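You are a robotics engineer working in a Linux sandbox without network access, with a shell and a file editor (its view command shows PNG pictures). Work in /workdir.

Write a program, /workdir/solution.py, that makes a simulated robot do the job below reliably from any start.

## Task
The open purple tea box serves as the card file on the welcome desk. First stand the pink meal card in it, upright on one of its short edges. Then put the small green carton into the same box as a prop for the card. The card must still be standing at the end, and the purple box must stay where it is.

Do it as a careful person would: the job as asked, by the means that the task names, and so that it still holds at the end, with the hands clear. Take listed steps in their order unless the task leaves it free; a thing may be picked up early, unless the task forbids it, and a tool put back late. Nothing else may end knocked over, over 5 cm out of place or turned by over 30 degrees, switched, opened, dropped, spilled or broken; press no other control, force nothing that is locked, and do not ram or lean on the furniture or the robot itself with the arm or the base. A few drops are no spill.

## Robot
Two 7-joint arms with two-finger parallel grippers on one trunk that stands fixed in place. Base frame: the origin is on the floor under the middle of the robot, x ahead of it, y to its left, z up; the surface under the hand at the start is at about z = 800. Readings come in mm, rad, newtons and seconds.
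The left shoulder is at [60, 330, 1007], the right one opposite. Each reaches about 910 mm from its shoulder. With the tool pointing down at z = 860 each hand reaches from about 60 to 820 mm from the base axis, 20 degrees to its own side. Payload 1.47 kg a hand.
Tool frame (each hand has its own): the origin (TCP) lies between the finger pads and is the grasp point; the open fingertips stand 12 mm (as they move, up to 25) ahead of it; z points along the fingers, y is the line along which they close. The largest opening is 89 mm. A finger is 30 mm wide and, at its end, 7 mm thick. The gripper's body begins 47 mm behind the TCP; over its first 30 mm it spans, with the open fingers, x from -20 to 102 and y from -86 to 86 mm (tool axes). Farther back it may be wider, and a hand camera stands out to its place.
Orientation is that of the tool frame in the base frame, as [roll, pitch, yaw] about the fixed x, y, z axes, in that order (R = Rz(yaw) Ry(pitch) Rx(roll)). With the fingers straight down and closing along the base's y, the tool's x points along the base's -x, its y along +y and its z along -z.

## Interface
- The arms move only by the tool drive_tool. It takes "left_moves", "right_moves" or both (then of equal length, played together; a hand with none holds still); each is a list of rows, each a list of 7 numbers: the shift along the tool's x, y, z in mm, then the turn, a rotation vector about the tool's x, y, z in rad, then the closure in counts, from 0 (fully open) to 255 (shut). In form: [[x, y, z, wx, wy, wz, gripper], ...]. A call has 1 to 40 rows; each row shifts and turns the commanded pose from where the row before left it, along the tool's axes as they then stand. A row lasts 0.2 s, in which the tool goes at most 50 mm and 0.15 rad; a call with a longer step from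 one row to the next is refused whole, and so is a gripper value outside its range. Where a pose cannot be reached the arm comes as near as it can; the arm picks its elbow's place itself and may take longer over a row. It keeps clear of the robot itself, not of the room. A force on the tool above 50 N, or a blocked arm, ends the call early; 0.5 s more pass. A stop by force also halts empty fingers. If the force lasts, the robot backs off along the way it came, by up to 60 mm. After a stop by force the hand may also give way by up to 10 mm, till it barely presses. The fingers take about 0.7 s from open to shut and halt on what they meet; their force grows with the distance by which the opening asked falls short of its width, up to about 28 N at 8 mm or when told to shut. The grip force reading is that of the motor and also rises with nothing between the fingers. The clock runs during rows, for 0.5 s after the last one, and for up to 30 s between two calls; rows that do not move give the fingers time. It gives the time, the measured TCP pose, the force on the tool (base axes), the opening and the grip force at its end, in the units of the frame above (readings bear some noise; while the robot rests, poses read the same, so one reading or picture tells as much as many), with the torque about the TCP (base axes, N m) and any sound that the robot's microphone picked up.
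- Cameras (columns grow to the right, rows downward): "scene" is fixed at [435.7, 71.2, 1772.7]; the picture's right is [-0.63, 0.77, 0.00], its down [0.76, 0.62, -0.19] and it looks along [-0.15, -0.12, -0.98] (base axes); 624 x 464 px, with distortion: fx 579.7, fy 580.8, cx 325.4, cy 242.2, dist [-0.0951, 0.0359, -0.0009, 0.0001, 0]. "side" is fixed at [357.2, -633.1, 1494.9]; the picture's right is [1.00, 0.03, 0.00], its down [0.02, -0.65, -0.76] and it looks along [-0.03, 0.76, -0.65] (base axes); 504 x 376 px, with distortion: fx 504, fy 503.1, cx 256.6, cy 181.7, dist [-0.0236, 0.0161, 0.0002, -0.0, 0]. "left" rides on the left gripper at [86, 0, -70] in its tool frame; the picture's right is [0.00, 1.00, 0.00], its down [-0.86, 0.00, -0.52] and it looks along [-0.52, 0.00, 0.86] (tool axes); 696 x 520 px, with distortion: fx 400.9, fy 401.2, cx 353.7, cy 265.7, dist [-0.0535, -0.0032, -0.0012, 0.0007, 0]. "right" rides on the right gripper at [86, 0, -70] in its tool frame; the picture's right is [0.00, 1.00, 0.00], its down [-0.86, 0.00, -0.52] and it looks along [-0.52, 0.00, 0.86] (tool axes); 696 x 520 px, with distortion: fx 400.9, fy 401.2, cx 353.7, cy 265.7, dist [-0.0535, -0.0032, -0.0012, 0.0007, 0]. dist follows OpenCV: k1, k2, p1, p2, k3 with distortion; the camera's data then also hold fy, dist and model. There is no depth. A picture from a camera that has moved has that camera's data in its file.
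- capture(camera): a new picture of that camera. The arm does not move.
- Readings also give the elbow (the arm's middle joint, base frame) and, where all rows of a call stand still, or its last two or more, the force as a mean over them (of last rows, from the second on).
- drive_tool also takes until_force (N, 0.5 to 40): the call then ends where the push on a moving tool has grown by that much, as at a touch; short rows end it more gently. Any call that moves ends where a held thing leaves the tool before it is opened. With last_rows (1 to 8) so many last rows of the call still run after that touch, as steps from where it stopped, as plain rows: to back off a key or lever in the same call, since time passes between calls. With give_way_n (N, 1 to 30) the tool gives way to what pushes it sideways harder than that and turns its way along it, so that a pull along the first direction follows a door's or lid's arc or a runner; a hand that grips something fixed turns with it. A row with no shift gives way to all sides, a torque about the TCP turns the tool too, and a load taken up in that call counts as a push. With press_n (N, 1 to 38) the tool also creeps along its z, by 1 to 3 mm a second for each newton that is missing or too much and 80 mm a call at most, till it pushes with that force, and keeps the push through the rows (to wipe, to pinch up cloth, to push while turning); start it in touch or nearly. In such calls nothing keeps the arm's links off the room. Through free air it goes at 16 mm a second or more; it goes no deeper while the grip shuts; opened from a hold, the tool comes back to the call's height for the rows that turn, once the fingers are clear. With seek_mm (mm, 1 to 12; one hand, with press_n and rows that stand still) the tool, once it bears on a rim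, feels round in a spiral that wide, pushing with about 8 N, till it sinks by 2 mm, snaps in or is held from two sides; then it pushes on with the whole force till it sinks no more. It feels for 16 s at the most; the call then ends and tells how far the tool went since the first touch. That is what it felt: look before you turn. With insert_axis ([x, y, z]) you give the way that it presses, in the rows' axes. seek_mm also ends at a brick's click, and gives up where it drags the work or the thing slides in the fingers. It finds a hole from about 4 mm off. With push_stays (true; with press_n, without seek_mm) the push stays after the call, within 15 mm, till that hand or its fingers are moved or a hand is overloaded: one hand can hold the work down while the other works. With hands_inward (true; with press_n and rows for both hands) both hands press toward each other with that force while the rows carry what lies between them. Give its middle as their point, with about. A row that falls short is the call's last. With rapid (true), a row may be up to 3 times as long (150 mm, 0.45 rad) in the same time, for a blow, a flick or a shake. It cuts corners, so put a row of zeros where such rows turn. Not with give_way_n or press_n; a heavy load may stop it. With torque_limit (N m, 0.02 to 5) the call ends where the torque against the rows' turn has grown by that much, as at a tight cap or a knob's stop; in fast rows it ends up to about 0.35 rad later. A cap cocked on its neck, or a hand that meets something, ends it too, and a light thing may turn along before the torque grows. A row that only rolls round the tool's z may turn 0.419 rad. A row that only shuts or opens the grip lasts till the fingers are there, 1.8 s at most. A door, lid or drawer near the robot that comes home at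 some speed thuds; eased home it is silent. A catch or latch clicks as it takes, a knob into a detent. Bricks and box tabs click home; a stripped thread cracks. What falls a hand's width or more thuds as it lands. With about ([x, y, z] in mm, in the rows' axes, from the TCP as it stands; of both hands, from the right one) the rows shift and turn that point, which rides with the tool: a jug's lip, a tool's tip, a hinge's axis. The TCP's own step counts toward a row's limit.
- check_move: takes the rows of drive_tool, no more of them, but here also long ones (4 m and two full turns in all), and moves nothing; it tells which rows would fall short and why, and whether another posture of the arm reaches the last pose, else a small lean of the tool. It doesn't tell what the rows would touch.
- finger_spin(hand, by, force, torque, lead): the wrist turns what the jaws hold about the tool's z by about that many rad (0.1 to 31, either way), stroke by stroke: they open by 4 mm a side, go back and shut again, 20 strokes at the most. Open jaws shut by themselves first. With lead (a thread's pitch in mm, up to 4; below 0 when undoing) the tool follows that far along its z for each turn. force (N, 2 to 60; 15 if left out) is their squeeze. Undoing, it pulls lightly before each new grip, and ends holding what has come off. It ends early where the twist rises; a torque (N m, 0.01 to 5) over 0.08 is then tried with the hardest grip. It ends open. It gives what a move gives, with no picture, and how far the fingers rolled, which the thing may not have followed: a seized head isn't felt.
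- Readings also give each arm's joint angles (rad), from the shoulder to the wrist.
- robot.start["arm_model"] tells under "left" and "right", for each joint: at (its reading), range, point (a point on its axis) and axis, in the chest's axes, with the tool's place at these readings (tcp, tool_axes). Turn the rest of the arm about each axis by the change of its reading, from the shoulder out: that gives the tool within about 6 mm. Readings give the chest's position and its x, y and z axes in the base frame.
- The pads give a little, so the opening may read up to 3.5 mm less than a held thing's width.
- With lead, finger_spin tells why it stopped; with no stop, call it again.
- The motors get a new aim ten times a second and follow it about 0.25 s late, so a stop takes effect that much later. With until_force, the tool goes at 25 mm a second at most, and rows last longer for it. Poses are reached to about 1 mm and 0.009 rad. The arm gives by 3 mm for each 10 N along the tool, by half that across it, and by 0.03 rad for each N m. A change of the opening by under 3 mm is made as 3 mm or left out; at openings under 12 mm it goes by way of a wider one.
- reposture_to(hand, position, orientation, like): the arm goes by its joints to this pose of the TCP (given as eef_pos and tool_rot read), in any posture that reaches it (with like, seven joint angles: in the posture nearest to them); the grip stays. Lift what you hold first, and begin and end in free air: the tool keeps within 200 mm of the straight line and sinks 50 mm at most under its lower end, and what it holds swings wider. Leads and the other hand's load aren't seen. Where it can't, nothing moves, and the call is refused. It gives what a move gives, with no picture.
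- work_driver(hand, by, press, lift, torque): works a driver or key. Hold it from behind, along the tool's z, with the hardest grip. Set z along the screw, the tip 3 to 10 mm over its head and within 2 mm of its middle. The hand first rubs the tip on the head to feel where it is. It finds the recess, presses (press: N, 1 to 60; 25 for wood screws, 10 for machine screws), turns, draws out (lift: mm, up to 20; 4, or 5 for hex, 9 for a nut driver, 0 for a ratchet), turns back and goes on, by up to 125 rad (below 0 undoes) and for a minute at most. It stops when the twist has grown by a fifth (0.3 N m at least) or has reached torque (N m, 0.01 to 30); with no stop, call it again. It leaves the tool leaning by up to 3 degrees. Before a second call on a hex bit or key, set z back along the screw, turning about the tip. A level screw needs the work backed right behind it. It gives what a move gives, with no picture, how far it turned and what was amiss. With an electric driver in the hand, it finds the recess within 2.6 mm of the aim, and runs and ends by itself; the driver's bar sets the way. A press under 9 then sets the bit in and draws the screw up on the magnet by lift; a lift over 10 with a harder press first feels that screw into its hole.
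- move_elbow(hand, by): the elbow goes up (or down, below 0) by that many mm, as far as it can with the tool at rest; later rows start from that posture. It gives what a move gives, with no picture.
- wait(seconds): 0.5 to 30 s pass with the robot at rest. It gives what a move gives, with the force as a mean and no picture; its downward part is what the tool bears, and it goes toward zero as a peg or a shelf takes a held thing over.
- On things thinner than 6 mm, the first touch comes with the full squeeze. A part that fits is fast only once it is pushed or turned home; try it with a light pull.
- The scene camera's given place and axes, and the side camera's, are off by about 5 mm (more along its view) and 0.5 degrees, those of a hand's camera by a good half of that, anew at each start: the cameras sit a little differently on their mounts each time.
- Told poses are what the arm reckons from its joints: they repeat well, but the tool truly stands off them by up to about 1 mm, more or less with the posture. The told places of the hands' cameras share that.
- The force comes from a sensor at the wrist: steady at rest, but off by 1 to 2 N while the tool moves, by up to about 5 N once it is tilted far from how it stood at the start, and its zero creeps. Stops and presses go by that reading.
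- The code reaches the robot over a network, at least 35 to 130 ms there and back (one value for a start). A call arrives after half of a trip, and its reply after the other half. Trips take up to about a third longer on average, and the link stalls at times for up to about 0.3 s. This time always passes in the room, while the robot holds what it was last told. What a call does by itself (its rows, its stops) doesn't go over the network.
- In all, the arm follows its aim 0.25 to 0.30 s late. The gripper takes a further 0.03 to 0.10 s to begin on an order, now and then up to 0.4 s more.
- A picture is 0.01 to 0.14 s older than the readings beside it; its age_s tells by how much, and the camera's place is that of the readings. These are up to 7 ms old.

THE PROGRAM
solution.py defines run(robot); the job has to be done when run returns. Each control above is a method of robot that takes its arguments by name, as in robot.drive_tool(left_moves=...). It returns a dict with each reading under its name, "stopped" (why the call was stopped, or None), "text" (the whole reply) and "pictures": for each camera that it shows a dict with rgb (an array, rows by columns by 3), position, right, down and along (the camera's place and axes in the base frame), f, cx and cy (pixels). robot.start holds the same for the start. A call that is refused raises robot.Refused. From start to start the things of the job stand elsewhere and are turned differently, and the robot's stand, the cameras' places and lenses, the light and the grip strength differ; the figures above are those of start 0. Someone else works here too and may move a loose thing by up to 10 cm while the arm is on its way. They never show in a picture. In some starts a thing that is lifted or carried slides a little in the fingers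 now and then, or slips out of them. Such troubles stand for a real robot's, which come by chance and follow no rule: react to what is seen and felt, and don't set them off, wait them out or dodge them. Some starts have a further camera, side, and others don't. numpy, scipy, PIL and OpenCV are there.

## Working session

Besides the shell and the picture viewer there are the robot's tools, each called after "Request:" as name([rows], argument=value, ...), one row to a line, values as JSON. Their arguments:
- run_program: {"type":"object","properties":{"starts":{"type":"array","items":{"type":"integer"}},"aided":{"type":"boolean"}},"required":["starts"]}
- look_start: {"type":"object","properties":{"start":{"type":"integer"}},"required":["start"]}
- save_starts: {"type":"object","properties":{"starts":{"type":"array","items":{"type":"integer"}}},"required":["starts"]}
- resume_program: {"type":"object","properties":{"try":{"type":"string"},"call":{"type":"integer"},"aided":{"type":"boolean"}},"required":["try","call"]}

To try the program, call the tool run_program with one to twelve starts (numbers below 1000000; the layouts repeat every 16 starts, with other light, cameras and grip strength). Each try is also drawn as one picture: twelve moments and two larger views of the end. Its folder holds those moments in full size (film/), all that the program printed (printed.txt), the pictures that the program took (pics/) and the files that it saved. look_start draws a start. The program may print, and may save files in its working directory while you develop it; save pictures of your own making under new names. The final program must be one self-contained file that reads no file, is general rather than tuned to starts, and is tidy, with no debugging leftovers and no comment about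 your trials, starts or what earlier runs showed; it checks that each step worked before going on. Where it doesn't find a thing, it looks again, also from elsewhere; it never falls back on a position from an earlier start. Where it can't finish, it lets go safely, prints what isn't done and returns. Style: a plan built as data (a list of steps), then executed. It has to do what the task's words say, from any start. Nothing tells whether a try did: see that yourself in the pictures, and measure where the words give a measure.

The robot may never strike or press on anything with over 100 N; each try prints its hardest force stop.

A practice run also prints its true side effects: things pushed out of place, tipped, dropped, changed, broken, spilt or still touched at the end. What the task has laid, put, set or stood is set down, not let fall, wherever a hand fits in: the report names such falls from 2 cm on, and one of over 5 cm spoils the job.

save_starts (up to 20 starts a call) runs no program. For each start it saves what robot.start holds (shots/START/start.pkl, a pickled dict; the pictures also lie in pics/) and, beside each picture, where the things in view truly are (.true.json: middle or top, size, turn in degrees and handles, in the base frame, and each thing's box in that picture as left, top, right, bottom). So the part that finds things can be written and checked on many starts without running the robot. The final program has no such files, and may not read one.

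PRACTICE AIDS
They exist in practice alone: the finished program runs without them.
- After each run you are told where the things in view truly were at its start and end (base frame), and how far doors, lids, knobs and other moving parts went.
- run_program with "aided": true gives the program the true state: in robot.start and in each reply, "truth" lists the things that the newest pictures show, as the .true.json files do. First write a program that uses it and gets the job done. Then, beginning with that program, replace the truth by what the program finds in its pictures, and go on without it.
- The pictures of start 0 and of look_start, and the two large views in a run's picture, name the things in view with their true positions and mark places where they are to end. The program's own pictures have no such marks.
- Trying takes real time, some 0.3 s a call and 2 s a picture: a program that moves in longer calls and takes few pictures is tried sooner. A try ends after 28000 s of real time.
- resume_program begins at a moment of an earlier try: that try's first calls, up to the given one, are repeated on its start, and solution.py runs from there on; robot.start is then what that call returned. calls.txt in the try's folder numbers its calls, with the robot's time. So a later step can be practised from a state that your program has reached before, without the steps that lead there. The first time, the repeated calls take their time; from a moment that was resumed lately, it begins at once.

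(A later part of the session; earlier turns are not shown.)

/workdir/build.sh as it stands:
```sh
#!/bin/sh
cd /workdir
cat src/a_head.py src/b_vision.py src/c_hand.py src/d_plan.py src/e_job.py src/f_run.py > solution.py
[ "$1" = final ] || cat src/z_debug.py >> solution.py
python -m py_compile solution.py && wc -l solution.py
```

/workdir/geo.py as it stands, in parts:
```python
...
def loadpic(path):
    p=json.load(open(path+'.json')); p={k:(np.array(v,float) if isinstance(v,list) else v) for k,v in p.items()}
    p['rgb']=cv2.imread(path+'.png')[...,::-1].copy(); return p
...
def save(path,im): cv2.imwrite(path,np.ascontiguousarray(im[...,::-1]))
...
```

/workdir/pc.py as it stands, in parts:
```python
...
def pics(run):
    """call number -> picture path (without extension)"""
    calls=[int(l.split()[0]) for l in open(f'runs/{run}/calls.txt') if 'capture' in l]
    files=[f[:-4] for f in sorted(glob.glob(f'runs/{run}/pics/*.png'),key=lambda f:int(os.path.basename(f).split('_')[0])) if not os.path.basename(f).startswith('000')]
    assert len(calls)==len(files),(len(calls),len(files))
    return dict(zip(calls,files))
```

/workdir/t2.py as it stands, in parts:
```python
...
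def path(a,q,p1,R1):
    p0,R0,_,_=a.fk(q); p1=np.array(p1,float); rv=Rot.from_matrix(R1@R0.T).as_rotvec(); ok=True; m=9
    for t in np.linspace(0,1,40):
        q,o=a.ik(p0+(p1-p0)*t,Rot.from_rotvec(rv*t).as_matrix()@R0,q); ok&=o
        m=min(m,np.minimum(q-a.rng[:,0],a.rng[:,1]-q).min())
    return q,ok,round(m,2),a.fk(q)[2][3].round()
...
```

```bash
cd /workdir && cat src/e_job.py
```

```text
# ---------------------------------------------------------------- the job

class Job:
    """What is known of the desk, and the skills that the plan calls on."""

    def __init__(self, robot):
        self.link = Link(robot)
        self.hands = self.left, self.right = Hand(self.link, "left"), Hand(self.link, "right")
        self.fixed_cameras = [name for name in ("scene", "side") if name in robot.start["pictures"]]
        self.overview, self.recent = [], []  # the fixed cameras' first views, and the hands' last ones
        self.places = {}  # of the things that are known to rest somewhere
        self.edge = self.box_home = None
        self.taker = None  # the hand that is to take the card
        self.hold = self.skin = None  # of the carton: the tool's pose as seen from its foot, and its look
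        self.carton_inside = False

    def holder(self, thing):
        return next((hand for hand in self.hands if hand.load is thing), None)

    # ------------------------------------------------------------ looking

    def look(self, hand):
        reply = self.link.call("capture", camera=hand.name)
        self.recent = self.recent[-2:] + [View(reply["pictures"][hand.name], hand.camera_error)]
        return self.recent[-1]

    def look_wide(self):
        return [View(self.link.call("capture", camera=name)["pictures"][name]) for name in self.fixed_cameras]

    def park(self, hand):
        goal = pointing_down((330, 360 * hand.side, DESK + 320), 50 * DEGREE * hand.side)
        if apart(hand.pose, goal)[0] > 20:
            hand.travel(goal)

    def use(self, hand):
        """Gives a hand the desk to itself."""
        self.park(self.right if hand is self.left else self.left)
        return hand

    def hand_for(self, spot):
        """The hand that is at work, if it easily reaches a spot, else the nearer one."""
        return min(self.hands, key=lambda hand: max(hand.distance(spot), 610) + abs(hand.pose[1, 3]) / 100)

    def look_down(self, hand, spot, yaws, height=DESK + 225, asides=(0, 70, -70, 130, -130)):
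        """Looks at a spot from above, at the first of the yaws that the arm manages, from as near as it can."""
        self.use(hand)
        offsets = sorted(itertools.product((15, -10, 70, 130), asides), key=lambda o: np.hypot(o[0] - 15, o[1]))
        for (back, aside), yaw in itertools.product(offsets, yaws):
            goal = level((*spot[:2], height), yaw) @ pointing_down((-back, aside, 0), 0)
            if hand.ease(goal) > 0.1:
                hand.travel(goal)
                return self.look(hand)
        raise Trouble(f"the {hand.name} hand cannot look at {spot[:2].round()}")

    @staticmethod
    def yaws(hand, change):
        """The yaws that suit a hand, first those that differ by about change from its present one."""
        choices = hand.side * np.arange(0, 181, 30) * DEGREE
        return sorted(choices, key=lambda yaw: abs(abs(wrap(yaw - hand.yaw)) - change))

    def search(self, thing):
        """Roughly where a thing is: by the fixed cameras, then with the arms out of their way, then by the hands."""
        def views():
            yield from self.look_wide()
            self.park_hands()
            yield from self.look_wide()
            for hand in self.hands:
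                for x, y in ((380, 300), (380, 60), (600, 60), (600, 300)):
                    yield self.look_down(hand, np.array([x, y * hand.side, DESK]), self.yaws(hand, 0), DESK + 280)
        for view in views():
            spot = whereabouts(view, thing)
            if spot is not None:
                return spot
        raise Trouble(f"the {thing.name} is nowhere to be seen")

    def aim(self, thing, hand=None, change=0.0):
        """Brings a hand's camera over a thing; gives the hand, the view and roughly where the thing is."""
        spot = self.places[thing][:3, 3] if thing in self.places else self.search(thing)
        for _ in range(4):
            looker = hand or self.hand_for(spot)
            view = self.look_down(looker, spot, self.yaws(looker, change))
            seen = whereabouts(view, thing)
            if seen is not None and np.linalg.norm((seen - spot)[:2]) < 45:
                return looker, view, seen
            spot = self.search(thing) if seen is None else seen
        raise Trouble(f"the {thing.name} does not come into view")

    def locate(self, thing):
        """Measures a thing that rests on the desk, from two sides."""
        for change in (0, 50 * DEGREE, 50 * DEGREE):
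            hand, first, spot = self.aim(thing, change=change)
            second = self.look_down(hand, spot, self.yaws(hand, 90 * DEGREE)[:3])
            place = find_resting([first, second], thing)
            if place is not None:
                self.places[thing] = place
                return place
        self.places.pop(thing, None)
        raise Trouble(f"the {thing.name} cannot be made out")

    def confirm(self, thing, *views):
        """Measures a thing afresh in close views, and objects if it is no longer where it was."""
        found = fit(views, thing, self.places[thing], reaches=(12, 7, 4))
        if not found.sound or not close(found.place, self.places[thing], 6, 6 * DEGREE):
            del self.places[thing]
            raise Trouble(f"the {thing.name} is not where it was")
        self.places[thing] = found.place
        return found.place

    def room(self, solids, views=None):
        return Room(self.recent + (views or self.overview), self.edge, self.places, solids)

    # ------------------------------------------------------------ getting ready

    def clear_view(self):
        self.park_hands()
        self.overview = self.look_wide()

    def calibrate(self, hand):
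        """Finds how a hand's camera sits on its mount, from the card as seen from three sides."""
        hand.camera_error = np.eye(4)
        _, _, spot = self.aim(CARD, hand)
        views = []
        for yaw, height in ((10, 210), (95, 160), (180, 185)):
            yaws = hand.side * (yaw + np.array([0, -20, 20, -40])) * DEGREE
            views.append(self.look_down(hand, spot, yaws, DESK + height))
        place = find_resting(views[-1:], CARD)
        if place is None:
            raise Trouble("the card cannot be made out")
        found = fit(views, CARD, place, camera_freedom=(3, 3, 3, 0.006, 0.006, 0.006), reaches=(25, 14, 8, 5, 3))
        if not found.sound or found.support.sum(axis=1).min() < 200:
            raise Trouble("the views of the card do not agree")
        hand.camera_error, self.places[CARD], self.recent = found.camera_error, found.place, []

    def find_edge(self):
        for y in (100, 220, 0):
            view = self.look_down(self.left, np.array([290, y, DESK]), np.array([180, 160]) * DEGREE, DESK + 205)
            self.edge = find_desk_edge(view)
            if self.edge is not None:
                return
        raise Trouble("the desk's edge cannot be made out")

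    def find_box(self):
        """Gives the box's place, and measures it first if it is not known."""
        if BOX not in self.places:
            box = self.locate(BOX)
            hand = self.hand_for(box[:3, 3])
            along = sorted(heading(box) + np.array([0, np.pi]), key=lambda yaw: abs(wrap(yaw - hand.yaw)))
            view = self.look_down(hand, box[:3, 3], along, asides=(0,))
            self.places[BOX] = right_way_round(view, self.confirm(BOX, view))
        if self.box_home is None:
            self.box_home = self.places[BOX]
        return self.places[BOX]

    def inspect_box(self):
        """Looks into the box from two sides; gives the pose of the card if that stands in it, else None."""
        box, views = self.find_box(), []
        hand = self.hand_for(box[:3, 3])
        slanted = heading(box) + np.array([60, 120, -60, -120, 90, -90, 35, 145, -35, -145]) * DEGREE
        for least in (0, 0.7):
            yaws = sorted(slanted, key=lambda yaw: abs(wrap(yaw - hand.yaw)))
            yaws = [yaw for yaw in yaws if abs(wrap(yaw - hand.yaw)) >= least]
            views.append(self.look_down(hand, box[:3, 3], yaws, DESK + 240))
        box = self.confirm(BOX, *views)
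        mouth = apply(box, lattice(np.arange(-56, 57, 2), np.arange(-22, 23, 2), [BRIM - 4]))
        self.carton_inside = min(view.shows("green", mouth).mean() for view in views) > 0.1
        expected = [self.places.pop(CARD)] if stands(self.places.get(CARD)) else []
        for guesses in (expected, standing_cards(box)):
            card = find_standing_card(views, guesses)
            if card is not None:
                self.places[CARD] = card
                return card
        return None

    # ------------------------------------------------------------ the card

    def best_seat(self, hand):
        """The merit, the slot, the lean and the hand's yaw that best suit the card and, after it, the carton."""
        box, room, options = self.find_box(), self.room(()), []
        for end in (0, np.pi):
            slot = box @ turn(Z, end)
            later = carton_route(self.hands, room, self.places[CARTON], slot).merit if CARTON in self.places else 0
            for lean, yaw in itertools.product((1, -1), (0, np.pi)):
                now = comfort(hand, room, 20, card_entry(slot, lean, yaw), card_seat(slot, lean, yaw))
                options.append((now + max(later, HOPELESS / 4), end, lean, yaw))
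        return max(options)

    def ready_card(self):
        """Brings the card to where the fingers get round it. If it stands in the box, it is there already."""
        if self.carton_inside:
            raise Trouble("the carton is in the box before the card")
        if self.holder(CARD):
            return
        if CARD not in self.places or stands(self.places[CARD]):
            if self.inspect_box() is not None:
                return
        seats = {hand: self.best_seat(hand)[0] for hand in self.hands}
        for _ in range(8):
            card = self.locate(CARD)
            room = self.room((BOX, CARTON), self.look_wide())
            planners = {hand: SlidePlanner(room, self.edge, self.hands, hand) for hand in self.hands}
            self.taker = self.taker or max(self.hands, key=lambda hand: seats[hand] - planners[hand].cost(card))
            if planners[self.taker].ready(card):
                return
            slides = (slide for _, slide in planners[self.taker].options(card))
            self.slide_card(next((slide for slide in slides if slide.hand.ease(slide.start, slide.end) > 0.1), None))
        raise Trouble("the card does not follow the fingers")

    def slide_card(self, slide):
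        if slide is None:
            self.taker = None
            raise Trouble("there is no way to slide the card to the edge")
        hand = self.use(slide.hand)
        hand.travel(raised(slide.start, DESK + 112), slide.opening)
        card = self.confirm(CARD, self.look(hand))
        hand.move(shift(z=14) @ slide.start, step=20)
        if not hand.feel(shift(z=-10) @ slide.start, 3, step=4) or hand.pose[2, 3] > slide.start[2, 3] + 6:
            raise Trouble("the fingers did not come down on the card")
        start, end = hand.pose, shift(z=hand.pose[2, 3] - slide.start[2, 3]) @ slide.end
        hand.drive([start] * 4 + between(start, end, 5, 0.055), press_n=6 if slide.swing else 8)
        self.places[CARD] = shift(*(hand.pose - start)[:2, 3]) @ card
        hand.drive(between(hand.pose, shift(z=30) @ hand.pose, 10, 0.1))

    def pick_up_card(self):
        if self.holder(CARD):
            return
        if stands(self.places[CARD]):
            self.draw_card_out(self.use(self.taker))
        else:
            self.take_card_from_edge(self.use(self.taker))

    def take_card_from_edge(self, hand):
        """Lays the hand level before the card's jutting end, and points it down again whatever comes of it."""
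        card = self.places[CARD]
        grip, inward = card_grip(card, hand), card[:3, 0] * np.sign(card[0, 0])
        before = shift(*(-40 * inward - 17 * Z)) @ grip
        hand.travel(pointing_down((*card[:2, 3], DESK + 170), hand.side * PICK_ANGLE), 36)
        hand.move(shift(z=77) @ before)
        try:
            self.confirm(CARD, self.look(hand))
            self.pinch_card(hand, before, grip)
            hand.move(shift(*(45 * self.edge[:3, 0] + 45 * Z)) @ grip, step=12)
        finally:
            hand.rise(DESK + 170)
            hand.move(pointing_down((*(grip[:3, 3] + 130 * inward)[:2], DESK + 255), hand.side * PICK_ANGLE))

    def pinch_card(self, hand, before, grip):
        """Reaches round the card's end, raises it on the lower finger and closes; backs out if that fails."""
        hand.move(before, step=25)
        try:
            if hand.feel(shift(z=-17) @ grip, 4, step=6):
                raise Trouble("the fingers met something on their way round the card")
            hand.asked_opening = 16
            hand.drive(between(hand.pose, shift(z=-2) @ grip, 4, 0.02))
            hand.take(CARD, 0)
        except Trouble:
            hand.asked_opening = 36
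            hand.move(shift(z=before[2, 3] - hand.pose[2, 3]) @ hand.pose, step=5)
            hand.move(before, step=10)
            raise
        del self.places[CARD]

    def draw_card_out(self, hand):
        """Takes a card that stands in the box by its top, so that it can be stood again."""
        card, room = self.places[CARD], self.room(())
        upright = card @ turn(Y, np.sign(card[2, 0]) * np.pi / 2)
        grips = [upright @ pointing_down((0, 0, CARD_REACH - CARD.size[0] / 2), yaw) for yaw in (np.pi / 2, -np.pi / 2)]
        grip = max(grips, key=lambda grip: comfort(hand, room, 30, grip @ shift(z=-100), grip))
        hand.travel(grip @ shift(z=-45), 30)
        if hand.feel(grip, 2, step=4):
            raise Trouble("the fingers met something on their way round the card")
        hand.take(CARD, 8, 0)
        del self.places[CARD]
        hand.move(grip @ shift(z=-100), step=10)

    def stand_card(self):
        hand = self.use(self.taker)
        merit, end, lean, yaw = self.best_seat(hand)
        if merit < HOPELESS / 2:
            self.lay_card_down(hand)
            raise Trouble(f"the {hand.name} hand does not reach the box")
        hand.travel(card_entry(self.places[BOX] @ turn(Z, end), lean, yaw))
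        view = self.look(hand)
        slot, slip = self.confirm(BOX, view) @ turn(Z, end), card_slip(view, hand.pose)
        if slip is None:
            raise Trouble("the card does not show in the hand")
        seat = card_seat(slot, lean, yaw)
        tool = seat @ inverse(slip)
        hand.move(card_entry(slot, lean, yaw) @ inverse(slip))
        touched = hand.feel(shift(z=12) @ tool, 2) or hand.feel(shift(z=-6) @ tool, 2, step=1.5)
        if not touched or hand.pose[2, 3] > tool[2, 3] + 30:
            raise Trouble("the card did not come down on the box's floor")
        hand.release(20)
        self.places[CARD] = seat @ pose((0, 0, CARD_REACH - CARD.size[0] / 2), np.column_stack([Z, X, Y]))
        hand.move(hand.pose @ shift(z=-50), step=10)

    def lay_card_down(self, hand):
        """Lets the card down on its far edge, at a low slope, and draws the fingers from under it."""
        hold = card_grip(shift(), hand, 25 * DEGREE)
        tool = free_spot(hand, self.hands, self.room((BOX, CARTON), self.look_wide()), self.edge, hold)
        hand.travel(shift(z=30) @ tool)
        hand.feel(shift(z=-3) @ tool, 1.5)
        hand.release(16)
        hand.move(hand.pose @ shift(z=-45), step=5)
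        self.taker = None

    def check_card(self):
        card = self.inspect_box()
        if card is None:
            raise Trouble("the card does not stand in the box")
        foot, up = stance(self.places[BOX], card)
        cramped = up[2] < np.cos(13 * DEGREE) or abs(foot[0]) < 13 or foot[1] * np.sign(up[1]) < 9
        if cramped and not self.carton_inside:
            raise Trouble("the card leaves no room for the carton")

    # ------------------------------------------------------------ the carton

    def card_slot(self):
        """The box's pose with x toward the card's end."""
        box = self.places[BOX]
        return box @ turn(Z, np.pi * (stance(box, self.places[CARD])[0][0] < 0))

    def prop_seat(self, height):
        """The tool's pose that stands the carton against the card's foot, with the fingers clear of the card."""
        slot = self.card_slot()
        foot, up = stance(slot, self.places[CARD])
        along = np.clip(foot[0] - CARD.size[1] / 2 - 36, 2.5 - END_WALL, 7 - END_WALL)
        aside = np.clip(foot[1] - np.sign(up[1]) * (CARTON.size[1] / 2 + 2.5), -3.5, 3.5)
        return carton_seat(slot, height, along, aside)

    def fetch_carton(self):
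        """Gets the carton, upright, into a hand that reaches the box."""
        if self.carton_inside:
            return
        for _ in range(4):
            carton, room = self.locate(CARTON), self.room((BOX, CARD))
            if lies_flat(carton):
                self.set_carton_down(self.take_flat_carton(room))
                continue
            route = carton_route(self.hands, room, carton, self.card_slot())
            self.take_carton(route.hand, route.end)
            if route.direct:
                return
            self.set_carton_down(route.hand)
        raise Trouble("the carton cannot be brought into a hand that reaches the box")

    def take_carton(self, hand, end):
        self.use(hand).travel(shift(z=50) @ carton_grips(self.places[CARTON])[end], 40)
        carton = self.confirm(CARTON, self.look(hand))
        grip, height = carton_grips(carton)[end], carton_height(carton)
        self.close_on_carton(hand, grip, CARTON.size[1])
        self.hold = carton_grip(shift(-carton_length(height) / 2), height)
        self.skin = Skin(self.look(hand), hand.pose, carton_length(height), height)
        hand.rise(step=15)

    def take_flat_carton(self, room):
        """Takes a carton that lies flat so that it can be stood on its end; gives the hand that holds it."""
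        def merit(option):
            hand, grip = option[0], grips[option[1]][0]
            return comfort(hand, room, MAX_OPENING, grip @ shift(z=-60), grip) - hand.distance(grip[:3, 3]) / 500
        grips = slanted_grips(self.places[CARTON])
        hand, end = max(itertools.product(self.hands, (0, 1)), key=merit)
        self.use(hand).travel(grips[end][0] @ shift(z=-60))
        grip, foot = slanted_grips(self.confirm(CARTON, self.look(hand)))[end]
        self.close_on_carton(hand, grip, CARTON.size[2])
        self.hold = inverse(foot) @ grip
        hand.rise(step=15)
        return hand

    def close_on_carton(self, hand, grip, width):
        hand.move(grip @ shift(z=-24), step=15)
        if hand.feel(grip, 2, step=4):
            raise Trouble("the fingers met something on their way round the carton")
        hand.take(CARTON, *np.add(width, CARTON_SQUEEZE))
        del self.places[CARTON]

    def set_carton_down(self, hand):
        tool = free_spot(hand, self.hands, self.room((BOX, CARD), self.look_wide()), self.edge, self.hold)
        self.use(hand).travel(shift(z=35) @ tool)
        if not hand.feel(shift(z=-6) @ tool, 2):
            raise Trouble("the carton did not come down on the desk")
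        hand.release(min(hand.asked_opening + 20, MAX_OPENING))
        self.places[CARTON] = tool @ inverse(self.hold) @ shift(z=CARTON.size[2] / 2)
        hand.move(hand.pose @ shift(z=-50), step=12)

    def put_carton_in(self):
        if self.carton_inside:
            return
        hand, height = self.holder(CARTON), self.skin.height
        self.use(hand).travel(raised(self.prop_seat(height), LOADED_HEIGHT))
        for above in (16, 8):
            view = self.look(hand)
            self.confirm(BOX, view)
            slip = self.skin.slip(view, hand.pose)
            if slip is None:
                raise Trouble("the carton has shifted too far in the fingers")
            tool = self.prop_seat(height) @ inverse(slip)
            hand.move(shift(z=BRIM - FLOOR + above) @ tool, step=12)
        tips = apply(tool, hand_points(24))[:, 2].min()
        short = max(self.places[BOX][2, 3] + BRIM - TIP_DEPTH - tips, -3)
        if hand.feel(shift(z=short) @ tool, 2, step=4) and hand.pose[2, 3] > tool[2, 3] + 16:
            raise Trouble("the carton met something on its way into the box")
        hand.release(29)
        hand.move(shift(z=50) @ hand.pose, step=8)

    # ------------------------------------------------------------ the end

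    def check_result(self):
        card = self.inspect_box()
        if not self.carton_inside:
            raise Trouble("the carton is not in the box")
        if card is None or abs(card[2, 0]) < np.cos(20 * DEGREE):
            raise Trouble("the card no longer stands upright")
        distance = apart(self.places[BOX], self.box_home)[0]
        if distance > 10:
            print(f"The box stands {distance:.0f} mm from where it was first seen.")

    def park_hands(self):
        for hand in self.hands:
            self.park(hand)

    def recover(self):
        """Gets the hands clear after a trouble. The carton is set down, to be gripped afresh."""
        for hand in self.hands:
            hand.rise()
            if hand.load is CARTON:
                self.set_carton_down(hand)

    def give_up(self):
        """Sets down what is still held and takes the hands away."""
        self.recover()
        if self.holder(CARD):
            self.lay_card_down(self.holder(CARD))
        self.park_hands()
```

```bash
cd /workdir && cat src/f_run.py src/z_debug.py lg.sh pc.py geo.py; ls runs runs/019_start0; sed -n 1,60p truth.py
```

```text
# ---------------------------------------------------------------- the plan

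class Step(NamedTuple):
    name: str
    action: Callable
    back_to: str = ""  # the step to go on from after a trouble; the same one if left empty


PLAN = [
    Step("clear the view", Job.clear_view),
    Step("calibrate the right camera", lambda job: job.calibrate(job.right)),
    Step("find the carton", lambda job: job.locate(CARTON)),
    Step("calibrate the left camera", lambda job: job.calibrate(job.left)),
    Step("find the desk's edge", Job.find_edge),
    Step("find the box", Job.find_box),
    Step("bring the card within grasp", Job.ready_card),
    Step("pick up the card", Job.pick_up_card, "bring the card within grasp"),
    Step("stand the card in the box", Job.stand_card, "bring the card within grasp"),
    Step("check the card", Job.check_card, "bring the card within grasp"),
    Step("pick up the carton", Job.fetch_carton, "check the card"),
    Step("put the carton in the box", Job.put_carton_in, "check the card"),
    Step("check the result", Job.check_result, "check the card"),
    Step("take the hands away", Job.park_hands),
]
TRIES = 5


def attempt(name, action, job):
    """Runs an action; tells whether it went without trouble."""
    try:
        action(job)
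    except Trouble as trouble:
        print(f"{name}: {trouble}")
        return False
    return True


def run(robot):
    job = Job(robot)
    names = [step.name for step in PLAN]
    index, failures = 0, []
    while index < len(PLAN):
        step = PLAN[index]
        if attempt(step.name, step.action, job):
            index += 1
            continue
        failures.append(step.name)
        if failures.count(step.name) == TRIES:
            any(attempt("let go", Job.give_up, job) for _ in range(2))
            print("Not done:", "; ".join(names[index:]))
            return
        any(attempt("get clear", Job.recover, job) for _ in range(2))
        index = names.index(step.back_to or step.name)
    print("The card stands in the box, and the carton props it.")


# ---- development only
import time as _t
np.set_printoptions(precision=1,suppress=True,linewidth=200)
_LOG=[]
def _log(*a): _LOG.append(' '.join(str(x) for x in a)); open('debug.txt','w').write('\n'.join(_LOG)+'\n')
def _p(m):
    return 'None' if m is None else f"{m[:3,3].round(1)} {Rotation.from_matrix(m[:3,:3]).as_euler('xyz',degrees=True).round(1)}"
_N={'card':'meal card','box':'tea box','carton':'stock cube box'}
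_S={'n':0,'truth':{}}
_call=Link.call
def _c(self,control,**k):
    _S['n']+=1; r=_call(self,control,**k)
    for t in r.get('truth') or []:
        if 'centre' in t: _S['truth'][t['name']]=t
    if control=='drive_tool':
        h='left' if 'left_moves' in k else 'right'
        _log('   ',_S['n'],h[0],len(k[h+'_moves']),{a:b for a,b in k.items() if 'moves' not in a} or '','t',r['clock'],r[h+'_eef_pos'],'w',r[h+'_width'],'F',r[h+'_ft_force'],'el',round(r[h+'_elbow'][2]),(r['stopped'] or '').replace('the force on the tool changed by as much as was asked','TOUCH').split(';')[0][:160])
    elif control=='check_move':
        if 'fall short' in r['text']: _log('   ',_S['n'],'check',r['text'][:300])
    else: _log('   ',_S['n'],control,k)
    return r
Link.call=_c
def _tr(n):
    t=_S['truth'].get(_N[n]); return '' if t is None else f"TRUE {t['centre']} {t.get('yaw')} tilt {t.get('tilt')}"
def _wrap(cls,name,show):
    f=getattr(cls,name) if cls else globals()[name]
    def g(*a,**k):
        t=_t.time(); r=f(*a,**k); _log(' ',name,show(r,*a),f'({_t.time()-t:.1f}s)'); return r
    setattr(cls,name,g) if cls else globals().__setitem__(name,g)
_wrap(Job,'locate',lambda r,s,th,*a:f'{th.name} {_p(r)} {_tr(th.name)}')
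_wrap(Job,'confirm',lambda r,s,th,*a:f'{th.name} {_p(r)} {_tr(th.name)}')
_wrap(Job,'best_seat',lambda r,s,h,*a:f'{h.name} {np.round(r,1)}')
def _st(s,r):
    if r is None: return 'None'
    f,u=stance(s.places[BOX],r); return f"foot {f} lean {np.degrees(np.arcsin(u[:2]))}"
_wrap(Job,'inspect_box',lambda r,s:f"{_st(s,r)} inside {s.carton_inside} {_tr('card')} carton {_tr('carton')}")
_wrap(None,'free_spot',lambda r,*a:_p(r))
_wrap(Job,'take_carton',lambda r,s,h,e:f'{h.name} {e}')
_wrap(Job,'search',lambda r,s,th:f'{th.name} {r}')
_wrap(Job,'slide_card',lambda r,s,sl:f'{sl.hand.name} {sl.opening} {_p(sl.start)} way {sl.way} swing {sl.swing/DEGREE:.0f} cost {sl.cost:.1f}')
_wrap(None,'card_slip',lambda r,*a:f"{_p(r)} {_tr('card')}")
_wrap(Skin,'slip',lambda r,*a:f"{_p(r)} {_tr('carton')}")
_wrap(None,'find_desk_edge',lambda r,*a:_p(r))
_fit=fit
def fit(views,thing,*a,**k):
    r=_fit(views,thing,*a,**k)
    if len(views)==1 or len(k.get('reaches',()))==3 or not r.sound and thing is not BOX and not a[1:]: _log('      fit',thing.name,_p(r.place),r.support.tolist(),r.sound)
    return r
def _step(s):
    def act(job):
        _log('STEP',s.name,'call',_S['n'],f'real {_t.time()-_T0:.0f}')
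        try: s.action(job)
        except Trouble as e: _log('TROUBLE',e); raise
    return s._replace(action=act)
_T0=_t.time()
PLAN=[_step(s) for s in PLAN]
#!/bin/sh
# usage: lg.sh run from-pattern [lines]
grep -v capture runs/$1/debug.txt | awk -v p="$2" '$0~p{f=1} f' | sed 's/stopped in row/row/; s/(left hand)//; s/(right hand)//; s/{.until_force.: /{u/; s/{.press_n.: /{p/' | cut -c1-${4:-200} | head -${3:-80}
import glob,re,os
def pics(run):
    """call number -> picture path (without extension)"""
    calls=[int(l.split()[0]) for l in open(f'runs/{run}/calls.txt') if 'capture' in l]
    files=[f[:-4] for f in sorted(glob.glob(f'runs/{run}/pics/*.png'),key=lambda f:int(os.path.basename(f).split('_')[0])) if not os.path.basename(f).startswith('000')]
    assert len(calls)==len(files),(len(calls),len(files))
    return dict(zip(calls,files))
import numpy as np, cv2, pickle, json
def load(s): return pickle.load(open(f'shots/{s}/start.pkl','rb'))
def loadpic(path):
    p=json.load(open(path+'.json')); p={k:(np.array(v,float) if isinstance(v,list) else v) for k,v in p.items()}
    p['rgb']=cv2.imread(path+'.png')[...,::-1].copy(); return p
def proj(p,P):
    P=np.asarray(P,float); d=P-p['position']
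    z=d@p['along']; x=d@p['right']/z; y=d@p['down']/z
    k1,k2,p1,p2,k3=p.get('dist',[0]*5); r=x*x+y*y
    g=1+k1*r+k2*r*r+k3*r**3
    xd=x*g+2*p1*x*y+p2*(r+2*x*x); yd=y*g+p1*(r+2*y*y)+2*p2*x*y
    u=p['f']*xd+p['cx']; v=p.get('fy',p['f'])*yd+p['cy']
    bad=(z<1)|(r>2.0)
    return np.stack([np.where(bad,-1e4,u),np.where(bad,-1e4,v)],-1)
def ray(p,uv):
    K=np.array([[p['f'],0,p['cx']],[0,p['fy'],p['cy']],[0,0,1.]])
    n=cv2.undistortPoints(np.asarray(uv,float).reshape(-1,1,2),K,np.array(p['dist'],float)).reshape(-1,2)
    return n[:,:1]*p['right']+n[:,1:]*p['down']+p['along']
def onz(p,uv,z):
    r=ray(p,uv); return p['position']+r*((z-p['position'][2])/r[:,2:])
def ortho(p,z,x0,x1,y0,y1,s=1.0,grid=50):
    xs=np.arange(x1,x0,-s); ys=np.arange(y1,y0,-s)
    X,Y=np.meshgrid(xs,ys,indexing='ij')
    uv=proj(p,np.stack([X,Y,np.full_like(X,z)],-1)).astype(np.float32)
    im=cv2.remap(p['rgb'],uv[...,0],uv[...,1],cv2.INTER_LINEAR)
    if grid:
        for x in np.arange(np.ceil(x0/grid)*grid,x1,grid):
            r=int((x1-x)/s); im[min(r,len(xs)-1),::4]=(0,255,255); cv2.putText(im,str(int(x)),(0,r),0,.35,(255,255,0))
        for y in np.arange(np.ceil(y0/grid)*grid,y1,grid):
            c=int((y1-y)/s); im[::4,min(c,len(ys)-1)]=(0,255,255); cv2.putText(im,str(int(y)),(c,10),0,.35,(255,255,0))
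    return im
def save(path,im): cv2.imwrite(path,np.ascontiguousarray(im[...,::-1]))
def gam(im,g=0.6): return (255*(im/255.)**g).astype(np.uint8)
runs:
002_start0
003_start0
004_start0
005_start0
006_start0
007_start0
008_start0
009_start0
010_start0
011_start0
012_start0
013_start0
013_start1
013_start10
013_start3
013_start6
013_start8
014_start0
015_start0
016_start0
017_start0
018_start0
019_start0
019_start1
019_start2
019_start3
020_start1

runs/019_start0:
calls.txt
debug.txt
film
film.png
pics
printed.txt
solution.py
import json,glob
def truth(s):
    T={}
    for f in sorted(glob.glob(f'shots/{s}/pics/*.true.json')):
        for t in json.load(open(f))['things']:
            k=t['name']+('_in' if 'top' in t else '')
            T.setdefault(k,t)
    return T
```

```bash
cd /workdir && ./build.sh && sed -n 1,40p v0.py && ./lg.sh 019_start0 "STEP stand the card" 70 190 && cat > /tmp/m1.py <<'E'
import sys; sys.path.insert(0,'/workdir')
import pc,geo,numpy as np,cv2
P=pc.pics('019_start0')
ims=[cv2.resize(geo.gam(geo.loadpic(P[c])['rgb'],0.8),None,fx=.7,fy=.7) for c in (156,160,163,167,268,271)]
geo.save('pics/m.png',np.vstack([np.hstack(ims[:3]),np.hstack(ims[3:])]))
E
python /tmp/m1.py
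```

```text
1489 solution.py
from data import *
exec(open('src/a_head.py').read()+open('src/b_vision.py').read())
def overlay(v):
    im=gam(np.uint8(v.rgb),.7)//2
    for k,c in (('pink',(255,0,128)),('purple',(0,128,255)),('green',(0,255,0))): im[v.colours[k]]=c
    return im
def montage(ims,n,f,path):
    ims=[cv2.resize(i,(int(696*f),int(520*f)),interpolation=cv2.INTER_AREA) for i in ims]
    while len(ims)%n: ims.append(ims[0]*0)
    save(path,np.vstack([np.hstack(ims[i:i+n]) for i in range(0,len(ims),n)]))
if __name__=='__main__':
    ims=[]
    for S in (0,1,3,6,8,10):
        D=dataset(f'runs/013_start{S}')
        f=sorted(glob.glob(f'runs/013_start{S}/pics/*scene.png'))[-1][:-4]
        ims+=[overlay(View(loadpic(f)))]+[overlay(View(D[i]['pic'])) for i in (1,3,6,-6,-3)]
    montage(ims,6,.42,'pics/masks.png')
STEP stand the card in the box call 141 real 306
  best_seat left [18.  0.  1.  0.] (0.8s)
    143 l 6  t 146.0 [530.1, 15.4, 1024.1] w 2.2 F [-0.1, 0.1, 0.0] el 1281 
      fit box [531.5   0.1 839. ] [ 0.   0.  35.1] [[216.0, 54.0, 0.0]] True
  confirm box [531.5   0.1 839. ] [ 0.   0.  35.1] TRUE [531.0, 0.0, 839.0] 35.0 tilt 0 (0.0s)
  card_slip [-0.1  0.   0. ] [0.  0.5 0. ] TRUE [533.0, 10.0, 965.0] -54.0 tilt 96 (0.0s)
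    146 l 1  t 147.3 [530.8, 15.7, 1025.8] w 2.2 F [0.3, -0.1, 0.0] el 1281 
    147 l 30 {u2} t 154.0 [528.5, 35.9, 939.4] w 2.2 F [0.1, -0.2, 0.1] el 1281 
    148 l 13 {u2} t 156.9 [528.4, 36.1, 926.7] w 2.2 F [0.1, -0.3, 0.1] el 1279 row 12 : TOUCH
    149 l 2  t 158.2 [528.4, 36.1, 926.7] w 20.0 F [0.1, -0.3, -0.2] el 1279 
    151 l 6  t 160.2 [524.7, 40.0, 976.3] w 20.0 F [0.0, -0.5, -0.3] el 1286 
STEP check the card call 151 real 354
    153 l 2  t 161.4 [524.7, 40.0, 1005.0] w 20.0 F [-0.1, -0.4, -0.2] el 1288 
    155 l 5  t 163.2 [516.2, -0.5, 1039.9] w 88.8 F [0.3, -0.2, -0.2] el 1270 
    158 l 40  t 172.2 [522.5, 11.9, 1039.6] w 88.8 F [0.1, 0.3, 0.0] el 1272 
    159 l 1  t 173.1 [522.5, 11.8, 1039.6] w 88.8 F [0.6, -0.5, -0.3] el 1272 
      fit box [531.6  -0.4 839. ] [ 0.   0.  34.6] [[216.0, 75.0, 0.0], [153.0, 63.0, 0.0]] True
  confirm box [531.6  -0.4 839. ] [ 0.   0.  34.6] TRUE [531.0, 0.0, 839.0] 35.0 tilt 0 (0.0s)
  inspect_box None inside False TRUE [533.0, 32.0, 866.0] -55.0 tilt 97 carton TRUE [459.0, -173.0, 836.0] -44.0 tilt 0 (25.9s)
TROUBLE the card does not stand in the box
STEP bring the card within grasp call 160 real 379
    162 l 1  t 176.7 [523.5, 11.7, 1039.8] w 88.8 F [0.1, -0.1, -0.1] el 1271 
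    165 l 40  t 185.7 [517.2, 0.6, 1039.5] w 88.8 F [0.3, -0.2, -0.2] el 1270 
    166 l 1  t 186.6 [517.2, 0.5, 1039.6] w 88.8 F [0.0, 0.6, 0.0] el 1270 
      fit box [531.5  -0.4 839. ] [ 0.   0.  34.6] [[159.0, 69.0, 0.0], [219.0, 78.0, 0.0]] True
  confirm box [531.5  -0.4 839. ] [ 0.   0.  34.6] TRUE [531.0, 0.0, 839.0] 35.0 tilt 0 (0.0s)
  inspect_box foot [  5.8   5.9 -35. ] lean [-0.1 13.3] inside False TRUE [533.0, 32.0, 866.0] -55.0 tilt 97 carton TRUE [459.0, -173.0, 836.0] -44.0 tilt 0 (25.2s)
STEP pick up the card call 167 real 405
    169 l 6  t 191.4 [511.0, 40.1, 1004.5] w 29.6 F [0.1, -0.1, -0.2] el 1297 
    171 l 1  t 192.4 [510.3, 39.0, 968.9] w 29.6 F [0.5, 0.5, -0.1] el 1295 
    172 l 12 {u2} t 195.5 [517.1, 31.1, 924.7] w 29.6 F [0.1, -0.1, 0.2] el 1288 
    173 l 2  t 197.0 [517.2, 31.0, 924.7] w 7.0 F [0.1, 0.0, 0.3] el 1288 
    174 l 2  t 198.3 [517.2, 31.0, 924.7] w 2.2 F [0.2, 0.0, 0.3] el 1288 
    176 l 11  t 201.3 [504.0, 50.2, 1022.0] w 2.2 F [-0.4, 0.0, -0.6] el 1300 
STEP stand the card in the box call 176 real 434
  best_seat left [19.  0.  1.  0.] (0.5s)
    178 l 2  t 203.2 [531.7, 15.2, 1025.1] w 2.2 F [0.0, 0.4, -0.3] el 1280 
      fit box [531.    0.4 839. ] [ 0.  0. 35.] [[222.0, 72.0, 0.0]] True
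  confirm box [531.    0.4 839. ] [ 0.  0. 35.] TRUE [531.0, 0.0, 839.0] 35.0 tilt 0 (0.0s)
  card_slip [2.  0.  0.1] [ 0.  -7.8  0. ] TRUE [546.0, 18.0, 966.0] -52.0 tilt 96 (0.0s)
    181 l 2  t 204.6 [532.2, 17.1, 1025.5] w 2.2 F [0.2, -0.1, -0.3] el 1274 
    182 l 30 {u2} t 211.3 [530.2, 37.4, 936.4] w 2.2 F [-0.1, 0.0, -0.3] el 1273 
    183 l 11 {u2} t 213.1 [529.6, 37.4, 931.1] w 2.2 F [0.0, 0.0, 0.0] el 1273 row 6 : TOUCH
    184 l 2  t 214.6 [529.6, 37.4, 931.1] w 20.0 F [0.0, 0.0, -0.2] el 1273 
    186 l 6  t 216.6 [532.9, 45.8, 980.0] w 20.0 F [-0.2, 0.0, -0.9] el 1278 
STEP check the card call 186 real 470
    188 l 1  t 217.6 [532.7, 46.6, 1004.7] w 20.0 F [0.0, -0.1, -0.1] el 1280 
    190 l 5  t 219.4 [515.6, 0.5, 1039.8] w 88.4 F [-0.1, 0.5, -0.4] el 1272 
    193 l 40  t 228.4 [521.8, 11.8, 1039.9] w 88.4 F [-0.1, 0.2, -0.1] el 1273 
    194 l 1  t 229.3 [522.7, 12.4, 1039.9] w 88.4 F [0.3, 0.0, -0.1] el 1273 
      fit box [534.    2.3 839. ] [ 0.   0.  33.5] [[222.0, 72.0, 0.0], [153.0, 51.0, 0.0]] True
  confirm box [534.    2.3 839. ] [ 0.   0.  33.5] TRUE [533.0, 3.0, 839.0] 34.0 tilt 0 (0.0s)
  inspect_box foot [ 11.6  16.8 -37.5] lean [0.2 7.9] inside False TRUE [530.0, 30.0, 866.0] -57.0 tilt 97 carton TRUE [459.0, -173.0, 836.0] -44.0 tilt 0 (20.9s)
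TROUBLE the card leaves no room for the carton
STEP bring the card within grasp call 195 real 491
    197 l 1  t 230.6 [525.2, 14.6, 1040.3] w 88.4 F [0.0, 0.4, -0.3] el 1272 
    200 l 8  t 233.1 [539.2, 15.6, 1040.2] w 88.4 F [-0.2, 0.2, -0.2] el 1266 
      fit box [533.   2. 839.] [ 0.  0. 34.] [[165.0, 42.0, 0.0], [207.0, 48.0, 0.0]] True
  confirm box [533.   2. 839.] [ 0.  0. 34.] TRUE [533.0, 3.0, 839.0] 34.0 tilt 0 (0.0s)
  inspect_box foot [ 14.4  16.5 -35.4] lean [-0.9  8.2] inside False TRUE [530.0, 30.0, 866.0] -57.0 tilt 97 carton TRUE [459.0, -173.0, 836.0] -44.0 tilt 0 (8.1s)
STEP pick up the card call 201 real 499
    203 l 29  t 240.7 [520.9, 42.2, 1005.6] w 29.6 F [0.4, -0.1, -0.3] el 1292 
    205 l 1  t 241.7 [520.2, 42.3, 971.7] w 29.6 F [0.8, -0.7, -0.4] el 1290 
    206 l 12 {u2} t 244.8 [524.5, 37.2, 926.3] w 29.6 F [0.2, 0.5, -0.1] el 1283 
    207 l 2  t 246.0 [524.6, 37.3, 926.4] w 7.0 F [0.2, 0.5, -0.1] el 1283 
    208 l 2  t 247.3 [524.6, 37.3, 926.3] w 2.2 F [0.1, 0.4, -0.2] el 1283 
    210 l 11  t 250.3 [515.4, 47.7, 1026.4] w 2.2 F [0.0, 0.0, -0.8] el 1294 
STEP stand the card in the box call 210 real 535
  best_seat left [18.4  0.   1.   0. ] (0.6s)
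    212 l 1  t 252.0 [533.4, 18.0, 1025.0] w 2.2 F [0.8, -0.1, 0.1] el 1281 
```

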